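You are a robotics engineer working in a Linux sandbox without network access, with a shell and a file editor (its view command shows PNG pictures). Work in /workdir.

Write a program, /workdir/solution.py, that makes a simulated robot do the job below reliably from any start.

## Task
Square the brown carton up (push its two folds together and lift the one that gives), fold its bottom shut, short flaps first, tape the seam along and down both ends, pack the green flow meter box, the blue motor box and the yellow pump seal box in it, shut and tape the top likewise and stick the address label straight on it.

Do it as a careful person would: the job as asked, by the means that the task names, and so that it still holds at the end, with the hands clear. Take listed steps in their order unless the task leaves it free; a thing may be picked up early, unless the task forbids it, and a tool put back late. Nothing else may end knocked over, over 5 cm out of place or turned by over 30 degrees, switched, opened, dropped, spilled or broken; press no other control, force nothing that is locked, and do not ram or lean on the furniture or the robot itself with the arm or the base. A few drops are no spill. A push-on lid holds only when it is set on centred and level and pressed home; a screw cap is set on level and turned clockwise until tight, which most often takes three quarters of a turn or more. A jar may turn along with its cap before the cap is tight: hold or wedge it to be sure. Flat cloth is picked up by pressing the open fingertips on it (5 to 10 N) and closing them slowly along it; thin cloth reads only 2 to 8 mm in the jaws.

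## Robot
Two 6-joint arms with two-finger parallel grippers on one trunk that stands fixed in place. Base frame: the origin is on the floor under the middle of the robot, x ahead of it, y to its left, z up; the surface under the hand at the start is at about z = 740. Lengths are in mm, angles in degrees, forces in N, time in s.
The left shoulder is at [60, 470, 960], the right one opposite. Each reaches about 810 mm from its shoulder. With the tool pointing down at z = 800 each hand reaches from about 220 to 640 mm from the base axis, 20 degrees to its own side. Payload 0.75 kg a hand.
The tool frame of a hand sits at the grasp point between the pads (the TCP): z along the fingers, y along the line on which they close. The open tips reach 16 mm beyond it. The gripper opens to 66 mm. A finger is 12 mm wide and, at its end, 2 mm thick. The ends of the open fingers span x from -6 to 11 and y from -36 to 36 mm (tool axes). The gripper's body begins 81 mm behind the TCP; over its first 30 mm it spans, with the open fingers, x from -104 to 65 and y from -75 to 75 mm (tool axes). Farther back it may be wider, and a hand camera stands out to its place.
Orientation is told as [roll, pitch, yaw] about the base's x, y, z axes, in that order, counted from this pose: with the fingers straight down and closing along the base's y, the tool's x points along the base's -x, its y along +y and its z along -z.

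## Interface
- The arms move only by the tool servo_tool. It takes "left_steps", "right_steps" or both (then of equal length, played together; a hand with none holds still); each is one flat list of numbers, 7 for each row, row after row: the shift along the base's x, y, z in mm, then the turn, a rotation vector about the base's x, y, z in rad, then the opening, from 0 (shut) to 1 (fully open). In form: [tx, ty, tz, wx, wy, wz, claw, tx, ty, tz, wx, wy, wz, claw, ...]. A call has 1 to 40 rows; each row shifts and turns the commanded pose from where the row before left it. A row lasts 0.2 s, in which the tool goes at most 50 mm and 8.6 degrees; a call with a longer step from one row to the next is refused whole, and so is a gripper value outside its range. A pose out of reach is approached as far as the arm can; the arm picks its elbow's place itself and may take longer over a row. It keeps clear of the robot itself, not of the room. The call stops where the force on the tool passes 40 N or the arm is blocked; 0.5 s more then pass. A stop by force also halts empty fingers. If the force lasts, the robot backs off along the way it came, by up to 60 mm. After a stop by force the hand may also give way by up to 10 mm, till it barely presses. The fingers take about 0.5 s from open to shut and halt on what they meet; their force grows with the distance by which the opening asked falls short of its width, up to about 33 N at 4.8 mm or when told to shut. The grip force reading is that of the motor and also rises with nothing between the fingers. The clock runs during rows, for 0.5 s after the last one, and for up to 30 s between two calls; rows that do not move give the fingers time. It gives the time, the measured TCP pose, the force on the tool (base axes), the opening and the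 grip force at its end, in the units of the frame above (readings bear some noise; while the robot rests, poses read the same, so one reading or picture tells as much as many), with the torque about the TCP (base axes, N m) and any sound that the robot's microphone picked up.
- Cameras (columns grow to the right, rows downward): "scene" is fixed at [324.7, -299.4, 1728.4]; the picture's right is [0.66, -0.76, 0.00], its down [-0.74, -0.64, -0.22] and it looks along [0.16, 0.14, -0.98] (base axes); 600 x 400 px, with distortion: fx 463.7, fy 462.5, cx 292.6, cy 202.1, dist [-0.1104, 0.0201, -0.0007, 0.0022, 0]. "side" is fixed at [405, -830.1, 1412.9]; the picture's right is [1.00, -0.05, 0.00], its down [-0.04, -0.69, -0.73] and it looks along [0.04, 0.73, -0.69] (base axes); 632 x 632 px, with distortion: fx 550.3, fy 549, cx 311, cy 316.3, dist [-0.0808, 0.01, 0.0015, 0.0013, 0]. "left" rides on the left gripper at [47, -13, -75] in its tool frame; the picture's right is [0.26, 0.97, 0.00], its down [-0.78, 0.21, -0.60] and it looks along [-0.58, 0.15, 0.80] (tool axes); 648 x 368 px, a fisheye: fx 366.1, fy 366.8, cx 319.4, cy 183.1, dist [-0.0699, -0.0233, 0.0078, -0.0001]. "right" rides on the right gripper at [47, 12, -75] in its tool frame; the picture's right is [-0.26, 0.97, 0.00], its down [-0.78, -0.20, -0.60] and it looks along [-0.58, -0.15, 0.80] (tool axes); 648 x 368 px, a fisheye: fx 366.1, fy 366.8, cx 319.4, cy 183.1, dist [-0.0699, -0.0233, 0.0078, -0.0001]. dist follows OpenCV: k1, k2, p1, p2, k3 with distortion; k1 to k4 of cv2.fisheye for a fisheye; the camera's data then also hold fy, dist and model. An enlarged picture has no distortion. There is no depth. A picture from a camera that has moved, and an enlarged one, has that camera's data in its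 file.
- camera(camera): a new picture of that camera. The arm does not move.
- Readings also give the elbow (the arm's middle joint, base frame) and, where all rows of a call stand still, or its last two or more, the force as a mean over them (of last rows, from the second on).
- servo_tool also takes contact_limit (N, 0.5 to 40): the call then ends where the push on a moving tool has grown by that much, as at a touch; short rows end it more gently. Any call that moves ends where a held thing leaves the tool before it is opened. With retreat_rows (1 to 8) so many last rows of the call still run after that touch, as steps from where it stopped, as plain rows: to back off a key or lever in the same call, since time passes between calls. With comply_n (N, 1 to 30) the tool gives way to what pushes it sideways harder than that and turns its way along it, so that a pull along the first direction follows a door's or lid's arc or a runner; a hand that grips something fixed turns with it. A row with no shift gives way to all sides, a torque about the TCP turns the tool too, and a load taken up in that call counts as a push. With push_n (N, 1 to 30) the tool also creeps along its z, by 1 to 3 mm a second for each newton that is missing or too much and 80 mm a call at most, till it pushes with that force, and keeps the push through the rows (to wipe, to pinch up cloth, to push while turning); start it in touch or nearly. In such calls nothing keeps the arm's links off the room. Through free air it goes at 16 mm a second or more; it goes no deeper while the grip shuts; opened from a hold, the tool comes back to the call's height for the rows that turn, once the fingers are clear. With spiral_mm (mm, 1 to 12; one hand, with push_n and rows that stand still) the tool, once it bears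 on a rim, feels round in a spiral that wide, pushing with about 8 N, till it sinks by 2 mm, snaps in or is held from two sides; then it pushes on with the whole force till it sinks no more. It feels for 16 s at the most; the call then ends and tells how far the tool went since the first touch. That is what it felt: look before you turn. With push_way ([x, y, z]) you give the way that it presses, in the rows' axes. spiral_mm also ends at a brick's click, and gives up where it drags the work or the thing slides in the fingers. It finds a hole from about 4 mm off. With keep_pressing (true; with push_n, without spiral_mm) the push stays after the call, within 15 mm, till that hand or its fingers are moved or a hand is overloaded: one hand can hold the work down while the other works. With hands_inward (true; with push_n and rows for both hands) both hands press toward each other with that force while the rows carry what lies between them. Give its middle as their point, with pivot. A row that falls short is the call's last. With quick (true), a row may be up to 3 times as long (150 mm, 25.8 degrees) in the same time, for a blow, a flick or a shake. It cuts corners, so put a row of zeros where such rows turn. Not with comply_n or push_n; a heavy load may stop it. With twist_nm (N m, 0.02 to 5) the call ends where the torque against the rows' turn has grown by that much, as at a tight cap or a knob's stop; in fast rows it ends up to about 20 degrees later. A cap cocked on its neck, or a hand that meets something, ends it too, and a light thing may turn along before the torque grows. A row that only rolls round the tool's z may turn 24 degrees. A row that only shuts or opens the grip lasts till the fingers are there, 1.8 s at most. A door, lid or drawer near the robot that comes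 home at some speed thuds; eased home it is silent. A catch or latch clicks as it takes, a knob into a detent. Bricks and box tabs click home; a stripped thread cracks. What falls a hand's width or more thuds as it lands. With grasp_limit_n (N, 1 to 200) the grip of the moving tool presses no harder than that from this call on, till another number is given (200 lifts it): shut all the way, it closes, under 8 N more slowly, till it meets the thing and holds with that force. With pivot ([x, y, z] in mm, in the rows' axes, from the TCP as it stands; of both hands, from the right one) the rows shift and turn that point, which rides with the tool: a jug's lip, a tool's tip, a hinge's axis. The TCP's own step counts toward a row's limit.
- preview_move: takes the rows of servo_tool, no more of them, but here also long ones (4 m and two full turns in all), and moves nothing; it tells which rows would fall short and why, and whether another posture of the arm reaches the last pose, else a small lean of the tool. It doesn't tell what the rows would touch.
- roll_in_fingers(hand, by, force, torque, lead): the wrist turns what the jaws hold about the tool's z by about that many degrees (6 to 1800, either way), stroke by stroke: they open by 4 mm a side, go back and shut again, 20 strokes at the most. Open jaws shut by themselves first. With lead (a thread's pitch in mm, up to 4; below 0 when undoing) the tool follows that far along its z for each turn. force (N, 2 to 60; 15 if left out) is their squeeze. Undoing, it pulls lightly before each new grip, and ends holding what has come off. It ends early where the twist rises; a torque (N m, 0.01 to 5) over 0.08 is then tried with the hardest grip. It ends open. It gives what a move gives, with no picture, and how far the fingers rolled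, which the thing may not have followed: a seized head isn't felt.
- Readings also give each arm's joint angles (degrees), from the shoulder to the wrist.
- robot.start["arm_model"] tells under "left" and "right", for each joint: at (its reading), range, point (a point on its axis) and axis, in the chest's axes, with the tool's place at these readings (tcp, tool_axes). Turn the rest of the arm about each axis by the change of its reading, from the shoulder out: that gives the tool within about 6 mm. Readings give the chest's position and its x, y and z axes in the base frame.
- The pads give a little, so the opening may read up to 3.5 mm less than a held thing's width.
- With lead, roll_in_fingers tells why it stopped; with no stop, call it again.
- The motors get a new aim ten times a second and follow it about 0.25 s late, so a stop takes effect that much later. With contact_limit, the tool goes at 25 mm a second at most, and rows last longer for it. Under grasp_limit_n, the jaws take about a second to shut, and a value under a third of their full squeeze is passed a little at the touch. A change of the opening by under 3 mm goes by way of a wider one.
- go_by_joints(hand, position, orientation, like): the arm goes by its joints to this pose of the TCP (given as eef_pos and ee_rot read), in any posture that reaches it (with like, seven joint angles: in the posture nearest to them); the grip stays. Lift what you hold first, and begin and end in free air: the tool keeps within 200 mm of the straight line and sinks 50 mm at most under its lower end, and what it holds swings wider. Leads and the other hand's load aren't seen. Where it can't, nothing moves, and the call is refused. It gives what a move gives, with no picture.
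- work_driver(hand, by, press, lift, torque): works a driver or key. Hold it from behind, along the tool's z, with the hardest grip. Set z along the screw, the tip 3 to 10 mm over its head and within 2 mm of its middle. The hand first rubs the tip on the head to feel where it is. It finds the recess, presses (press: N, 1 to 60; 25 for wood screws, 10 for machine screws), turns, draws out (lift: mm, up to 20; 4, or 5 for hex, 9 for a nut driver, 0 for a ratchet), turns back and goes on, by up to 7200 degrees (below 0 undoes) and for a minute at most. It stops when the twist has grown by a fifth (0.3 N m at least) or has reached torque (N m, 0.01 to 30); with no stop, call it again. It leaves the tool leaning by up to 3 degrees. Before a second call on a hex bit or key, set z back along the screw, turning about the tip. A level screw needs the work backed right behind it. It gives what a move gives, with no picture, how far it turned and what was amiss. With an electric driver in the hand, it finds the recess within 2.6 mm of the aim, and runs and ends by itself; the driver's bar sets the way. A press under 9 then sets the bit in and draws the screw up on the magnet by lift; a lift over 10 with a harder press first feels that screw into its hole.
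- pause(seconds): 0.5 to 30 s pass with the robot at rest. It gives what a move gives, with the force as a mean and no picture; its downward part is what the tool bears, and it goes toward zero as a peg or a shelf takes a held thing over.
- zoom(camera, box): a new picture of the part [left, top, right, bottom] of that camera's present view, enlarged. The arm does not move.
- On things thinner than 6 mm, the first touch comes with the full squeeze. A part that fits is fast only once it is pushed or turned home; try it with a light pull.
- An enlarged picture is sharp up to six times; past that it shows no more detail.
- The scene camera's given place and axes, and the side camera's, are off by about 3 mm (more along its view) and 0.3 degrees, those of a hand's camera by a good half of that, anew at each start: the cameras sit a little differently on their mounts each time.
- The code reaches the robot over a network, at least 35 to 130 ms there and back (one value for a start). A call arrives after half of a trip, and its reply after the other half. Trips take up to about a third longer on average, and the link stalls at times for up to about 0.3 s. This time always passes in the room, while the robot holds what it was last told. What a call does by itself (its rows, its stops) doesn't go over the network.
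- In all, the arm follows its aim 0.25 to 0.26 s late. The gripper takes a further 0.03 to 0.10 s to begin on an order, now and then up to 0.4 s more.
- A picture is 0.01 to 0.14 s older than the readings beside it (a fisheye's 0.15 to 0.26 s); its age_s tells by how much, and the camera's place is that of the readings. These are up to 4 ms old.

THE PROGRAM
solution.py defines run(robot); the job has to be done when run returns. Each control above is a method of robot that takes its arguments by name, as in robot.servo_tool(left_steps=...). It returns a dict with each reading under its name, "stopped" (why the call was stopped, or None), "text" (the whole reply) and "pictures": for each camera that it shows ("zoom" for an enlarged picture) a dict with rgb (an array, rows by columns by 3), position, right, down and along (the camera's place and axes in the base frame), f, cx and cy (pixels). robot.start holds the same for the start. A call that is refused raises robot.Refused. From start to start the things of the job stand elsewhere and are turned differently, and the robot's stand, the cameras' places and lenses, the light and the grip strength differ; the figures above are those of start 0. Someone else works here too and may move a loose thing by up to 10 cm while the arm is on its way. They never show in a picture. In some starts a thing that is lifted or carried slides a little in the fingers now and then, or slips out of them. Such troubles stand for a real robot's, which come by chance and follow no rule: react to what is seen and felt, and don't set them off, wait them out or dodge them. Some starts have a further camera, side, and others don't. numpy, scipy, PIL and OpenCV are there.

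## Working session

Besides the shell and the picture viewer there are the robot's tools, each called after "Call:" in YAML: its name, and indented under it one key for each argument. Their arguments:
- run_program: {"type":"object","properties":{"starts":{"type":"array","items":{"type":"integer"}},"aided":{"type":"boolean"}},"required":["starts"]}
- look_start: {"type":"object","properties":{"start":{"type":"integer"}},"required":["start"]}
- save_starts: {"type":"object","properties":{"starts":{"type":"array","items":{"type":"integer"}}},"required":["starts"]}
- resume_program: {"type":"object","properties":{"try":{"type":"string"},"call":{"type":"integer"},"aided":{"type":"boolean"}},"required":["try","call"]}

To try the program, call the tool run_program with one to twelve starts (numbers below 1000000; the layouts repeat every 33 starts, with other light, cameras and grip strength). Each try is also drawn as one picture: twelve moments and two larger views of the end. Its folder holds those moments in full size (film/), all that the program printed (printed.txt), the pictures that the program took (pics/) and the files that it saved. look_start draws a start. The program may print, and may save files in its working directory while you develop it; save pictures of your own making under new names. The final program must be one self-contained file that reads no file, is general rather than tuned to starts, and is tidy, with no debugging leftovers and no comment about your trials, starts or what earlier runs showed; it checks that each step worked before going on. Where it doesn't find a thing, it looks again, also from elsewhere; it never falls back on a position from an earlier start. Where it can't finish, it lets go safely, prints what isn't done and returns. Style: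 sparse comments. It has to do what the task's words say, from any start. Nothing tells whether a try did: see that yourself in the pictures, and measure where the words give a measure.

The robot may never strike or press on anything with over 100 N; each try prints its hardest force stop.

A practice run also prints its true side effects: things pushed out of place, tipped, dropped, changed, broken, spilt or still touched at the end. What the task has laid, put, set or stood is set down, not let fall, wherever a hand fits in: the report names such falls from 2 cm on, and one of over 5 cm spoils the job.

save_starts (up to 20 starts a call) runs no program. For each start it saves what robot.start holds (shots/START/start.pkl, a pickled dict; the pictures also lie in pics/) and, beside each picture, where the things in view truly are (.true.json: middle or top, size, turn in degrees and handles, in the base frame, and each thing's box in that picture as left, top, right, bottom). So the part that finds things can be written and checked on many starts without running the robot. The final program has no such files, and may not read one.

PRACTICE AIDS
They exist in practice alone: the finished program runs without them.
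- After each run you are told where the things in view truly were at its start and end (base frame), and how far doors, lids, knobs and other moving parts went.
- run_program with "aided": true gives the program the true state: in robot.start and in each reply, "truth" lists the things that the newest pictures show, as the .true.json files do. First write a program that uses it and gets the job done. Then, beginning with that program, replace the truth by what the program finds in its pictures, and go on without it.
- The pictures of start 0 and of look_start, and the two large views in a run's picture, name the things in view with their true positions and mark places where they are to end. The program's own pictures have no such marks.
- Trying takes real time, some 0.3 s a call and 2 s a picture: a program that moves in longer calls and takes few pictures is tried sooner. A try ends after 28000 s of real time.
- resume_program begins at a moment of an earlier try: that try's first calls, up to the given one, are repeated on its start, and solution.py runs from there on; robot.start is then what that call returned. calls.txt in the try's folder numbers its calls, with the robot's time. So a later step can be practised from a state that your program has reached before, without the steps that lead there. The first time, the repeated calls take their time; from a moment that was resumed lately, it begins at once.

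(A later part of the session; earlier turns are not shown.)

```bash
cd /workdir; ls
```

```text
__pycache__
dev.py
dry.py
eng.py
ex.py
exp_gun.py
exp_long.py
exp_overbend.py
exp_pop.py
fitk.py
lib.py
log.pkl
main.py
mk
pics
py
rl
runs
sh.py
shots
solution.py
src
st
start0
stats.py
t1.py
t2.py
t3.py
t4.py
tab.py
v
```

```bash
cd /workdir; cat src/a_geometry.py src/b_arms.py
```

```text
"""Squares, tapes, packs, shuts and labels the carton. Millimetres, degrees and newtons throughout."""
import copy
import itertools
import re
from collections import namedtuple

import cv2
import numpy as np

X, Y, Z = np.eye(3)
NONE = np.zeros(3)
HANDS = ("left", "right")
TABLE = 740.0


class Trouble(Exception):
    pass


# ---------------------------------------------------------------- geometry

def vec(*v):
    return np.array(v, float)


def norm(v):
    return float(np.linalg.norm(v))


def unit(v):
    return v / norm(v)


def sin(a):
    return np.sin(np.radians(a))


def cos(a):
    return np.cos(np.radians(a))


def wrap(a, period=360):
    return (a + period / 2) % period - period / 2


def heading(v):
    return float(np.degrees(np.arctan2(v[1], v[0])))


def spin(v):
    return cv2.Rodrigues(np.radians(v))[0]


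def turn(axis, angle):
    return spin(unit(axis) * angle)


def between(R0, R1):
    return np.degrees(cv2.Rodrigues(R1 @ R0.T)[0].ravel())


def axes(z, y):
    z = unit(z)
    y = unit(y - z * (y @ z))
    return np.column_stack([np.cross(y, z), y, z])


def down(head, tilt=0, roll=0):
    """The tool's axes with the fingers down, leaning by tilt so that they point toward the heading."""
    return turn(Z, head) @ turn(Y, -tilt) @ turn(Z, roll) @ np.diag([-1.0, 1, -1])


class Pose:
    def __init__(self, p, R=np.eye(3)):
        self.p, self.R = np.array(p, float), R
        self.u, self.v, self.w = R.T

    def __call__(self, u, v=0, w=0):
        return self.p + self.R @ (u, v, w)

    def __matmul__(self, other):
        return Pose(self(*other.p), self.R @ other.R)

    def __add__(self, shift):
        return Pose(self.p + shift, self.R)

    @property
    def yaw(self):
        return heading(self.u)

    def inverse(self):
        return Pose(-self.p @ self.R, self.R.T)

    def world(self, points):
        return points @ self.R.T + self.p

    def local(self, points):
        return (points - self.p) @ self.R

    def toward(self, other, t):
        return Pose(self.p + (other.p - self.p) * t, spin(between(self.R, other.R) * t) @ self.R)


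def level(x, y, z, yaw):
    return Pose((x, y, z), turn(Z, yaw))


def nudge(x):
    return Pose(x[:3], spin(x[3:6]))


def cuboid(size, middle=NONE):
    face = vec([-1, -1, 1], [1, -1, 1], [1, 1, 1], [-1, 1, 1])
    return np.array([np.roll(face * (1, 1, s), k, 1) for k in range(3) for s in (1, -1)]) * size / 2 + middle


def frustum(low, high, n):
    """Points through the solid between two rectangles, each given as (x0, x1, y0, y1, z)."""
    return np.array([(x, y, r[4]) for r in np.linspace(low, high, n[2])
                     for x in np.linspace(r[0], r[1], n[0]) for y in np.linspace(r[2], r[3], n[1])])


class Block:
    def __init__(self, pose, size):
        self.pose, self.size = pose, np.array(size, float)

    def gap(self, points):
        d = np.abs(self.pose.local(points)) - self.size / 2
        return float((np.linalg.norm(np.maximum(d, 0), axis=-1) + np.minimum(d.max(-1), 0)).min())

    def points(self):
        a, b, c = self.size / 2
        n = np.clip(self.size // 25 + 2, 2, 12).astype(int)
        return self.pose.world(frustum((-a, a, -b, b, -c), (-a, a, -b, b, c), n))


def clearance(points, blocks):
    return min((b.gap(points) for b in blocks), default=1e3)


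# ---------------------------------------------------------------- the arms

UPPER, ELBOW_SET, FORE, HAND, TIP, JAW = 305.9, 11.31, 300.0, 199.7, 16.0, 66.0
REACH = 599.0
LIMITS = vec([-168, -98, 8, -168, -99, -168], [168, 66, 172, 168, 120, 168])
STIFFNESS = vec(70, 250, 180, 28, 45, 6.5) * np.pi / 180     # N m per degree
FRICTION = vec(0.27, 0.66, 0.5, 0.22, 0.15, 0.36)            # degrees by which a joint trails
SAG = vec(0, 3.3, 1.3, 5.3, 3.5, 0)                          # degrees per metre of lever
REST = vec(-25, -18, 112, 0, 80, 0)
BODY = [frustum((-22, 28, -76, 76, -78), (-22, 28, -76, 76, -110), (3, 8, 2)),
        frustum((28, 62, -28, 28, -74), (28, 62, -28, 28, -96), (2, 3, 2)),
        frustum((-119, -66, -27, 27, -92), (-119, -22, -27, 27, -138), (4, 3, 3)),
        frustum((-35, 35, -35, 35, -110), (-35, 35, -35, 35, -225), (3, 3, 5))]

Aim = namedtuple("Aim", "pose width force", defaults=(None, NONE))


def tips(point, R, width=None, force=NONE):
    return Aim(Pose(point - TIP * R[:, 2], R), width, force)


def fingers(width):
    w = width / 2
    one = frustum((-6, 6, w, w + 2, TIP), (-28, 28, w, w + 30, -56), (3, 2, 7))
    return [one, one * (1, -1, 1)]


def reading(reply, hand):
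    roll, pitch, yaw = reply[hand + "_ee_rot"]
    return Pose(reply[hand + "_eef_pos"], turn(Z, yaw) @ turn(Y, pitch) @ turn(X, roll) @ down(0))


class Arm:
    """One arm. Its true joint angles differ from the read ones by a bias and a flex, both found from pictures."""

    def __init__(self, hand, reply):
        self.hand, self.side = hand, 1 if hand == "right" else -1
        self.shoulder = vec(*reply["arm_model"][hand]["point"][1]) + reply["chest position"]
        self.error, self.way = np.zeros(10), np.zeros(6)
        self.load, self.carried = 0.0, np.zeros((0, 3))
        self.read(reply)
        self.lens = self.told.inverse() @ camera_pose(reply["pictures"][hand])
        self.opening = self.width
        self.anchor()

    def read(self, reply):
        self.told = reading(reply, self.hand)
        self.q = np.delete(vec(*reply[self.hand + "_joint angles"]), 2)
        self.width = reply[self.hand + "_width"]

    def chain(self, q):
        """The tool's pose, and a point and the axis of each joint."""
        waist = turn(Z, self.side * q[0])
        elbow = self.shoulder + waist @ (sin(q[1] + ELBOW_SET), 0, cos(q[1] + ELBOW_SET)) * UPPER
        fore = waist @ turn(Y, q[1] + q[2]) @ turn(Z, self.side * q[3])
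        wrist = elbow + fore[:, 2] * FORE
        R = fore @ turn(Y, q[4]) @ turn(Z, self.side * q[5])
        return (Pose(wrist + R[:, 2] * HAND, R), vec(self.shoulder, self.shoulder, elbow, wrist, wrist, wrist),
                vec(Z * self.side, waist[:, 1], waist[:, 1], fore[:, 2] * self.side, fore[:, 1], R[:, 2] * self.side))

    def fk(self, q):
        return self.chain(q)[0]

    def stretch(self, pose):
        return norm(pose(0, 0, -HAND) - self.shoulder)

    def ik(self, pose, bend=1):
        """Joint angles with the wrist bent the given way, or None."""
        w = pose(0, 0, -HAND) - self.shoulder
        d = norm(w)
        if not 150 < d < REACH + 3:
            return None
        lift = 90 - np.degrees(np.arcsin(w[2] / d))
        upper = lift - np.degrees(np.arccos((UPPER ** 2 + d * d - FORE ** 2) / (2 * UPPER * d))) - ELBOW_SET
        fore = lift + np.degrees(np.arccos((FORE ** 2 + d * d - UPPER ** 2) / (2 * FORE * d)))
        M = (turn(Z, heading(w)) @ turn(Y, fore)).T @ pose.R
        q = vec(self.side * heading(w), upper, fore - upper, self.side * heading(bend * M[:, 2]),
                bend * np.degrees(np.arccos(np.clip(M[2, 2], -1, 1))),
                self.side * heading(bend * M[2] * (-1, 1, 1)))
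        return q if (q > LIMITS[0]).all() and (q < LIMITS[1]).all() and abs(q[4]) > 6 else None

    def lean(self, pose, limit=REACH - 6):
        """The pose, tilted away from the shoulder as far as the reach needs."""
        axis = np.cross(pose.p - self.shoulder, Z)
        for angle in range(0, 70, 2):
            leaning = Pose(pose.p, turn(axis, angle) @ pose.R)
            if self.stretch(leaning) < limit:
                break
        return leaning

    def levers(self, q):
        pose, points, axis = self.chain(q)
        elbow, wrist, hand = points[2], points[3], pose(0, 0, 90 - HAND)
        masses = vec(hand, (elbow + wrist + hand) / 3, (wrist + hand) / 2, hand, hand, hand)
        return (np.cross(masses - points, -Z) * axis).sum(1) / 1000

    def bias(self, levers, error=None):
        error = self.error if error is None else error
        return error[:6] + np.r_[0, error[6:10], 0] * (levers - (0, 0.3, 0.2, 0, 0, 0))

    @property
    def actual(self):
        return self.q + self.bias(self.levers(self.q))

    @property
    def pose(self):
        return self.fk(self.actual) @ self.fk(self.q).inverse() @ self.told

    @property
    def tip(self):
        return self.pose(0, 0, TIP)

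    def cloud(self, width=None):
        return np.vstack(BODY + fingers(self.opening if width is None else width) + [self.carried])

    def give(self, q, force):
        """How far the joints' commands lie from q while the tool is there and exerts the force, friction aside."""
        (pose, points, axis), levers = self.chain(q), self.levers(q)
        torque = (np.cross(pose.p - points, force + Z * self.load) * axis).sum(1) / 1000
        return torque / STIFFNESS - SAG * levers - self.bias(levers)

    def anchor(self):
        """At rest in free air the readings tell where the command stands."""
        self.joints, self.force = self.actual, NONE
        self.drive = self.joints + self.give(self.joints, NONE)
        self.sent = self.fk(self.drive + FRICTION * self.way)

    def command(self, q, force):
        drive = q + self.give(q, force)
        self.way = np.clip(self.way + (drive - self.drive) / 0.08, -1, 1)
        self.joints, self.force, self.drive = q, force, drive
        return self.fk(drive + FRICTION * self.way)

    @property
    def goal(self):
        return self.fk(self.joints)


class Arms:
    def __init__(self, robot):
        self.robot = robot
        self.left, self.right = (Arm(hand, robot.start) for hand in HANDS)
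        self.both = (self.left, self.right)
        self.heard = ""

    def take(self, reply):
        for arm in self.both:
            arm.read(reply)
        self.heard += " ".join(re.findall(r"heard.*", reply["text"]))
        return reply

    def wait(self, seconds):
        self.take(self.robot.pause(seconds=seconds))

    def play(self, tracks, **options):
        """Runs lists of (joints, width, force), an entry to a row. False if the call was stopped."""
        poses = {arm: [arm.sent] + [arm.command(q, force) for q, _, force in track] for arm, track in tracks.items()}
        rows = {arm: [] for arm in tracks}
        for i in range(len(next(iter(tracks.values())))):
            steps = {arm: (P[i + 1].p - P[i].p, between(P[i].R, P[i + 1].R)) for arm, P in poses.items()}
            n = int(max(max(norm(shift) / 49.5, norm(angle) / 8.5) for shift, angle in steps.values())) + 1
            for arm, (shift, angle) in steps.items():
                rows[arm] += [np.r_[shift / n, np.radians(angle) / n, np.clip(tracks[arm][i][1] / JAW, 0, 1)]] * n
        for first in range(0, len(next(iter(rows.values()))), 40):
            steps = {arm.hand + "_steps": np.ravel(r[first:first + 40]).tolist() for arm, r in rows.items()}
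            stopped = self.take(self.robot.servo_tool(**steps, **options))["stopped"]
            if stopped:
                found = re.search(r"row (\d+)", stopped)
                for arm, r in rows.items():
                    self.halted(arm, r[:first + (int(found[1]) if found else 1)], "row's line" in stopped)
                if "as was asked" not in stopped:
                    raise Trouble("the %s" % stopped.split(";")[0].replace("stopped", "arm stopped", 1))
                return False
        for arm in tracks:
            arm.sent, arm.opening = poses[arm][-1], tracks[arm][-1][1]
        return True

    @staticmethod
    def halted(arm, rows, on_line):
        sent = arm.sent
        for row in rows:
            sent = Pose(sent.p + row[:3], spin(np.degrees(row[3:6])) @ sent.R)
        line = rows[-1][:3]
        arm.anchor()
        arm.opening = rows[-1][6] * JAW
        arm.sent = sent + line * ((arm.told.p - sent.p) @ line) / (line @ line + 1e-9) if on_line else arm.told

    def move(self, left=None, right=None, speed=120, rate=36, **options):
        """Takes each hand along straight lines through its aims. Lists for two hands are played together."""
        ways = {arm: way if isinstance(way, list) else [way] for arm, way in zip(self.both, (left, right)) if way}
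        last = {arm: Aim(arm.goal, arm.opening, arm.force) for arm in ways}
        tracks = {arm: [] for arm in ways}
        for i in range(max(map(len, ways.values()))):
            aims = {arm: way[min(i, len(way) - 1)] for arm, way in ways.items()}
            n = int(max(max(norm(a.pose.p - last[arm].pose.p) / speed, norm(a.force - last[arm].force) / 25,
                            norm(between(last[arm].pose.R, a.pose.R)) / rate) for arm, a in aims.items()) * 5) + 1
            for arm, aim in aims.items():
                was = last[arm]
                last[arm] = aim = aim._replace(width=was.width if aim.width is None else aim.width)
                for t in np.arange(1, n + 1) / n:
                    q = arm.ik(arm.lean(was.pose.toward(aim.pose, t), REACH), np.sign(arm.joints[4]))
                    if q is None or np.abs(q - (tracks[arm][-1][0] if tracks[arm] else arm.joints)).max() > 60:
                        raise Trouble("the %s hand cannot reach %s" % (arm.hand, aim.pose.p.round()))
                    tracks[arm].append((q, aim.width, was.force + (aim.force - was.force) * t))
        return self.play(tracks, **options)

    def go(self, arm, way, **options):
        return self.move(**{arm.hand: way}, **options)

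    def glide(self, left=None, right=None, within=None, **options):
        """A move that ends in free air; with a tolerance, what is left of the error is taken out."""
        ways = {arm: way for arm, way in zip(self.both, (left, right)) if way}
        for _ in range(3):
            self.move(**{arm.hand: way for arm, way in ways.items()}, **options)
            goals = {arm: arm.goal for arm in ways}
            for arm in ways:
                arm.anchor()
            ways = {arm: Aim(g) for arm, g in goals.items() if within and norm(g.p - arm.pose.p) > within}
            if not ways:
                break

    def fly(self, arm, way, **options):
        self.glide(**{arm.hand: way}, **options)

    def sweep(self, routes, speed=210, rate=38):
        """Takes arms through lists of joint angles, in free air."""
        tracks = {arm: [] for arm in routes}
        for arm, route in routes.items():
            for q0, q1 in zip([arm.joints] + route, route):
                P = [arm.fk(q) for q in np.linspace(q0, q1, 6)]
                n = int(25 * max(max(norm(b.p - a.p) / speed, norm(between(a.R, b.R)) / rate)
                                 for a, b in zip(P, P[1:]))) + 1
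                tracks[arm] += [(q, arm.opening, NONE) for q in np.linspace(q0, q1, n + 1)[1:]]
        n = max(map(len, tracks.values())) + 1
        self.play({arm: track + track[-1:] * (n - len(track)) for arm, track in tracks.items()})
        for arm in routes:
            arm.anchor()

    def hop(self, arm, q):
        """Goes to the joint angles through the straight wrist, which the servo does not cross."""
        arm.way = np.sign(q - arm.joints)
        pose = arm.command(q, NONE)
        R = pose.R @ down(0)
        angles = [heading(R[2, :0:-1]), -float(np.degrees(np.arcsin(R[2, 0]))), heading(R[:, 0])]
        self.take(self.robot.go_by_joints(hand=arm.hand, position=pose.p.tolist(), orientation=angles,
                                          like=np.insert(q, 2, 0).tolist()))
        arm.anchor()

    def grip(self, arm, width):
        self.play({arm: [(arm.joints, width, arm.force)] * 2})
        return arm.width

    def touch(self, arm, way, force=4, speed=25):
        """Moves until something pushes back, and stays there without pressing."""
        met = not self.go(arm, Aim(arm.goal + way), speed=speed, contact_limit=force)
        if met:
            self.go(arm, Aim(arm.goal, None, unit(way)))
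        return met
```

```bash
cd /workdir; cat src/c_sight.py src/d_things.py
```

```text
# ---------------------------------------------------------------- pictures

# hue, its tolerance, and the strengths of colour between which a pixel begins to count and counts fully
COLOURS = {"brown": (-58, 15, 0, 0.37), "tape": (-59, 12, 0.44, 0.68), "yellow": (-82, 13, 0, 0.8),
           "green": (-147, 28, 0, 0.7), "blue": (133, 25, 0, 0.55), "red": (-6, 22, 0, 0.75)}
RIM = np.linspace(0, 1, 11)[:, None]
Fit = namedtuple("Fit", "x share length")


def camera_pose(picture):
    return Pose(picture["position"], axes(vec(*picture["along"]), vec(*picture["down"])))


def ramp(value, low, high):
    return np.clip((value - low) / (high - low), 0, 1)


def sample(image, uv):
    uv = uv.astype(np.float32)
    return cv2.remap(image, uv[..., 0], uv[..., 1], cv2.INTER_LINEAR, borderValue=np.nan)


def grey_of(rgb):
    """The colour cast and the brightness of the grey that fills most of a picture."""
    p = rgb.reshape(-1, 3)[::7] + 8.0
    tint, cast = np.log(p[:, ::2] / p[:, 1:2]), np.zeros(2)
    for radius in (0.2, 0.12, 0.08, 0.05):
        grey = (p[:, 1] > 50) & (p.max(1) < 250) & (np.linalg.norm(tint - cast, axis=1) < radius)
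        if grey.sum() < 50:
            return cast, np.median(p[:, 1])
        cast = np.median(tint[grey], 0)
    return cast, np.percentile(p[grey, 1], 60)


class View:
    def __init__(self, name, picture, grey=None):
        self.name, self.data, self.told = name, picture, camera_pose(picture)
        self.pose, self.grey, self.maps = self.told, grey or grey_of(picture["rgb"]), {}
        p = cv2.GaussianBlur(picture["rgb"].astype(np.float32), (0, 0), 0.7) + 8
        tint = np.log(p[..., ::2] / p[..., 1:2]) - self.grey[0]
        self.hue, self.strength = np.degrees(np.arctan2(tint[..., 1], tint[..., 0])), np.linalg.norm(tint, axis=-1)
        self.light = (p[..., 1] / self.grey[1]).astype(np.float32)
        self.clear = np.ones_like(self.light)

    def map(self, colour):
        if colour not in self.maps:
            if colour == "white":
                m = ramp(self.light, 1.1, 1.7) * ramp(self.strength, 0.3, 0.15)
            else:
                hue, tolerance, low, high = COLOURS[colour]
                m = ramp(self.strength, low, high) * ramp(np.abs(wrap(self.hue - hue)), tolerance + 4, tolerance - 4)
            if colour in BOXES:
                printed = np.maximum(m, self.map("white") * cv2.dilate(m, np.ones((25, 25))))
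                m = cv2.morphologyEx(printed, cv2.MORPH_CLOSE, np.ones((5, 5)))
            self.maps[colour] = m.astype(np.float32)
        return self.maps[colour]

    def project(self, points, pose=None):
        q, d = (pose or self.pose).local(points), self.data
        r = np.hypot(q[..., 0], q[..., 1]) + 1e-9
        angle = np.arctan2(r, q[..., 2])
        if d.get("model") == "fisheye":
            t = np.minimum(angle, 1.25)
            out = t * np.polyval([*d["dist"][::-1], 1], t * t) + angle - t
        else:
            out = np.tan(np.minimum(angle, 1.0))
        x, y = q[..., 0] / r * out, q[..., 1] / r * out
        if d.get("model") == "radial":
            k1, k2, p1, p2, k3 = d["dist"]
            s = np.polyval([k3, k2, k1, 1], out ** 2)
            x, y = (x * s + 2 * p1 * x * y + p2 * (out ** 2 + 2 * x * x),
                    y * s + 2 * p2 * x * y + p1 * (out ** 2 + 2 * y * y))
        return np.stack([d["cx"] + d["f"] * x, d["cy"] + d.get("fy", d["f"]) * y], -1)

    def hide(self, points):
        points = points[self.pose.local(points)[:, 2] > 15]
        if len(points) > 2:
            hull = cv2.convexHull(self.project(points).astype(np.int32))
            cv2.fillConvexPoly(self.clear, hull, 0)
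            cv2.polylines(self.clear, [hull], True, 0, 5)

    def at(self, colour, points):
        """How much of the colour shows at these points; nan where they are not in sight."""
        uv = self.project(points)
        return np.where(sample(self.clear, uv) > 0.5, sample(self.map(colour), uv), np.nan)


def seen(views, colour, points):
    values = np.array([view.at(colour, points) for view in views])
    count = np.isfinite(values).sum(0)
    return np.where(count > 0, np.nansum(values, 0) / np.maximum(count, 1), np.nan)


def grid(xs, ys, z):
    return np.stack(np.meshgrid(xs, ys, [z], indexing="ij"), -1)[:, :, 0].astype(float)


def blobs(views, colour, z, close):
    """Patches of a colour in the plane at height z, the largest first, as (area, middle, sides, yaw)."""
    points = grid(np.arange(190, 730, 3), np.arange(-850, 520, 3), z)
    mask = (np.nan_to_num(seen(views, colour, points)) > 0.55).astype(np.uint8)
    mask = cv2.morphologyEx(mask, cv2.MORPH_CLOSE, np.ones((close, close), np.uint8))
    mask = cv2.morphologyEx(mask, cv2.MORPH_OPEN, np.ones((3, 3), np.uint8))
    found = []
    for contour in cv2.findContours(mask, cv2.RETR_EXTERNAL, cv2.CHAIN_APPROX_NONE)[0]:
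        middle, sides, yaw = cv2.minAreaRect(points[contour[:, 0, 1], contour[:, 0, 0], :2].astype(np.float32))
        found.append((cv2.contourArea(contour) * 9, middle, sorted(sides)[::-1], yaw + 90 * (sides[1] > sides[0])))
    return sorted(found, reverse=True)


def rims(quads):
    return quads[:, :, None] * (1 - RIM) + np.roll(quads, -1, 1)[:, :, None] * RIM


def outline(view, pose, quads, colour, span):
    """Matches a model's outline with the nearest border of its colour, within span millimetres."""
    points = rims(quads)
    uv = view.project(points, pose)
    mask = np.zeros_like(view.light)
    for polygon in uv.reshape(len(quads), -1, 2):
        cv2.fillPoly(mask, [(polygon * 8).astype(np.int32)], 1, shift=3)
    along = np.gradient(uv, axis=2)
    length = np.linalg.norm(along, axis=-1) + 1e-9
    normal = along[..., ::-1] * (1, -1) / length[..., None]
    normal *= np.sign(((uv - uv.mean((1, 2), keepdims=True)) * normal).sum(-1))[..., None]
    scale = np.linalg.norm(points - pose.p, axis=-1).ravel() / view.data["f"]
    uv, normal = uv.reshape(-1, 2), normal.reshape(-1, 2)
    across = uv[:, None] + normal[:, None] * vec(-2.5, 2.2)[:, None]
    inside, outside = sample(mask, across).T
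    usable = (inside > 0.5) & (outside < 0.3) & (sample(view.clear, across).min(1) > 0.5)
    i = np.flatnonzero(usable & np.tile((RIM[:, 0] > 0) & (RIM[:, 0] < 1), len(quads) * 4))
    if not len(i):
        return None
    step, k = np.maximum(0.5, span / scale[i] / 12), np.arange(-12, 13)
    line = uv[i, None] + normal[i, None] * (np.arange(-16, 17) * step[:, None])[..., None]
    shade = sample(view.map(colour), line)
    drop = np.nan_to_num(sum(shade[:, 4 - j:29 - j] - shade[:, 4 + j:29 + j] for j in range(1, 5)) / 4)
    drop = np.maximum(drop, 0) * (sample(view.clear, line)[:, 6:31] > 0.5)
    best = np.argmax(drop * (1 - (k / 17) ** 2), 1)
    top = drop[np.arange(len(i)), best]
    peak = np.maximum(drop - 0.6 * top[:, None], 0) * (np.abs(np.arange(25) - best[:, None]) < 4) + 1e-9 * (k == 0)
    border = uv[i] + normal[i] * (peak @ k / peak.sum(1) * step)[:, None]
    return i, normal[i] * scale[i, None], border, ramp(top, 0.2, 0.45), length.ravel()[i] * scale[i]


def fit(views, model, guess, spread, spans=(24, 16, 10, 6, 4, 4), placed=lambda x, view: view.pose):
    """Adjusts x until the outlines of model(x), a list of (quads, colour), lie on those in the pictures."""
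    guess, spread = np.array(guess, float), np.array(spread, float)
    x = guess.copy()
    for span in spans:
        trials = [x] + [x + d for d in np.diag(spread * 0.02)]
        models = [[(rims(quads).reshape(-1, 3), quads, colour) for quads, colour in model(t)] for t in trials]
        errors, weights, lengths = [], [], []
        for view in views:
            poses = [placed(t, view) for t in trials]
            for part, (_, quads, colour) in enumerate(models[0]):
                match = outline(view, poses[0], quads, colour, span)
                if match:
                    i, normal, border, weight, length = match
                    local = np.array([pose.local(m[part][0][i]) for pose, m in zip(poses, models)])
                    errors.append(((view.project(local, Pose(NONE)) - border) * normal).sum(-1))
                    weights.append(weight)
                    lengths.append(length)
        if not errors:
            return Fit(x, 0.0, 0.0)
        errors, weight, length = np.hstack(errors), np.hstack(weights), np.hstack(lengths)
        slope, step, soft = (errors[1:] - errors[0]) / 0.02, np.zeros(len(x)), span / 3.5
        for _ in range(5):
            error = errors[0] + step @ slope
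            weighted = slope * weight * length / 8 / (1 + (error / soft) ** 2) ** 2 / max(soft, 1.5) ** 2
            step = np.linalg.solve(weighted @ slope.T + np.eye(len(x)), -weighted @ errors[0] - (x - guess) / spread)
        x = x + step * spread
    good = length @ ((weight > 0.3) & (np.abs(error) < 3))
    return Fit(x, good / length.sum(), good)


# ---------------------------------------------------------------- the things

LONG, SHORT, CARD, FLAP = 105.0, 80.0, 3.5, 81.5     # half the inner length and width, thickness, flap length
LONG_HINGE, SHORT_HINGE = 50.5, 47.2                 # above the middle of the walls
FLAT = 2.3                                           # the angle between the walls of the flat carton
BOXES = {"green": (95.0, 48.0, 38.0), "yellow": (75.0, 52.0, 28.0), "blue": (50.0, 50.0, 40.0)}
LABEL, FEEDER_TOP = (100.0, 76.0), TABLE + 75
ROLL, ROLLER, HANDLE = vec(36.5, 9.5, 0), vec(141.5, -50.5, 0), vec(-90.5, -17, 0)
PLATFORM = Block(Pose((-115, 0, 700)), (600, 1400, 270))
TABLE_TOP = Block(Pose((700, 0, TABLE - 100)), (1000, 3000, 200))


def carton(shear=0, upper=(0, 0, 0, 0), lower=(0, 0, 0, 0)):
    """Outer faces about the middle of the walls. Flaps, inward from upright: +v, far, -v, near; None leaves one out."""
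    side = vec(sin(shear), cos(shear), 0) * SHORT
    corners = [side - X * LONG, side + X * LONG, X * LONG - side, -X * LONG - side]
    quads = []
    for i, (a, b) in enumerate(zip(corners, corners[1:] + corners[:1])):
        along = unit(b - a)
        out = np.cross(Z, along)
        hinge = SHORT_HINGE if i % 2 else LONG_HINGE
        quads.append(vec(a - Z * hinge, b - Z * hinge, b + Z * hinge, a + Z * hinge) + out * CARD)
        for up, angle in ((Z, upper[i]), (-Z, lower[i])):
            if angle is not None:
                flap, face = (up * cos(angle) - out * sin(angle)) * FLAP, out * cos(angle) + up * sin(angle)
                c, d = a + along * 2, b - along * 2
                quads.append(vec(c, d, d + flap, c + flap) + up * hinge + face * CARD)
    return np.array(quads)


def lying(base, angle):
    """The middle of a carton that lies on the wall whose middle is over base, its bottom flaps toward -v."""
    return base @ Pose((SHORT * cos(angle), 0, CARD + SHORT * sin(angle)), turn(X, 90))


def disc(middle, radius, height):
    ring = vec(*[(cos(a), sin(a), 0) for a in range(0, 361, 20)]) * radius + middle
    up = Z * height / 2
    sides = [(a - up, b - up, b + up, a + up) for a, b in zip(ring, ring[1:])]
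    return vec(*sides, *[(middle + s, *(ring[i:i + 3] + s)) for i in range(0, 18, 2) for s in (up, -up)])


GUN = [(disc(ROLL + Z * 26, 36, 2), "red"), (cuboid((125, 24, 28), HANDLE), "red"), (disc(ROLL, 53, 50), "tape")]


def gun_model(pose):
    return [(pose.world(quads), colour) for quads, colour in GUN]


def box_model(colour, size, x):
    return [(level(x[0], x[1], TABLE + size[2] / 2, x[2]).world(cuboid(size)), colour)]


def lying_model(x):
    return [(lying(level(x[0], x[1], TABLE, x[2]), x[3]).world(carton(90 - x[3])), "brown")]


def label_model(x):
    return [(level(*x).world(cuboid((*LABEL, 0))[:1]), "white")]


def best_fit(views, model, guesses, spread, **options):
    return max((fit(views, model, guess, spread, **options) for guess in guesses), key=lambda f: f.share * f.length)


def each_and_all(views):
    return [views] + [[view] for view in views] * (len(views) > 1)


def find_box(views, colour, near=None):
    """The box as a Block, whichever face it lies on, or None."""
    a, b, c = BOXES[colour]
    if near:
        found = fit(views, lambda x: box_model(colour, near.size, x), (*near.pose.p[:2], near.pose.yaw), (20, 20, 20))
        if found.share > 0.7 and found.length > 90:
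            return Block(level(*found.x[:2], near.pose.p[2], found.x[2]), near.size)
    for some in each_and_all(views):
        for _, middle, _, yaw in [p for p in blobs(some, colour, TABLE + c * 0.7, 7) if 500 < p[0] < 14000][:2]:
            fits = [(best_fit(views, lambda x: box_model(colour, size, x),
                              [(*middle, yaw + d) for d in (0, 30, 60, 90, 120, 150)], (20, 20, 25)), size, bonus)
                    for size, bonus in (((a, b, c), 0.1), ((a, c, b), 0), ((b, c, a), 0))]
            found, size, _ = max(fits, key=lambda f: f[0].share + f[2])
            if found.share > 0.55 and found.length > 90:
                return Block(level(*found.x[:2], TABLE + size[2] / 2, found.x[2]), size)
    return None


def find_flat(views):
    """x, y, yaw and wall angle of the flat carton, or None."""
    for some in each_and_all(views):
        for _, middle, _, yaw in [p for p in blobs(some, "brown", TABLE + 8, 3) if p[0] > 25000][:1]:
            yaws = [wrap(yaw + d + 70, 180) - 70 for d in (0, -15, 15, 90)]
            guesses = [(middle[0] - 80 * cos(a), middle[1] - 80 * sin(a), a, FLAT) for a in yaws]
            found = best_fit(views, lying_model, guesses, (40, 40, 20, 0.5), spans=(50, 40, 30, 20, 12, 7, 4))
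            if found.share > 0.55 and found.length > 450:
                return found.x
    return None


def find_gun(views):
    for some in each_and_all(views):
        for _, middle, _, _ in [p for p in blobs(some, "red", TABLE + 56, 3) if p[0] > 1500 and p[2][0] < 100][:2]:
            guesses = [(*(middle - (turn(Z, a) @ ROLL)[:2]), a) for a in range(-60, 61, 15)]
            found = best_fit(views, lambda x: gun_model(level(x[0], x[1], TABLE + 29, x[2])), guesses, (20, 20, 15))
            pose = level(found.x[0], found.x[1], TABLE + 29, found.x[2])
            handle = seen(views, "red", pose.world(grid(np.arange(-140, -35, 10), [HANDLE[1]], 14)))
            if found.share > 0.45 and np.nansum(handle) > 2.5:
                return pose
    return None


def find_label(views):
    """The label on its feeder, with u pointing into the feeder, or None."""
    for some in each_and_all(views):
        for _, middle, _, yaw in [p for p in blobs(some, "white", FEEDER_TOP, 9) if 4000 < p[0] < 10500][:3]:
            found = best_fit(views, label_model, [(*middle, FEEDER_TOP, yaw + d) for d in (0, 90)], (15, 15, 0.5, 15))
            if found.share > 0.6 and found.length > 200:
                return level(*found.x[:3], wrap(found.x[3], 180))
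    return None


def find_edge(views):
    """The x of the table's near edge: the last long straight border before the plain top."""
    xs = np.arange(196, 380, 2)
    points = grid(xs, np.arange(-760, 360, 8), TABLE)
    steps = []
    for view in views:
        uv = view.project(points)
        light = np.where(sample(view.clear, uv) > 0.5, sample(view.light, uv), np.nan)
        steps.append(np.abs(np.log(light[4:] / light[:-4])))
    steps = np.hstack(steps)
    count = np.isfinite(steps).sum(1)
    share = (np.nan_to_num(steps) > 0.12).sum(1) / np.maximum(count, 40)
    border = np.flatnonzero(share > max(0.45, 0.7 * share.max()))
    return float(xs[border[-1]]) + 2 if len(border) else None
```

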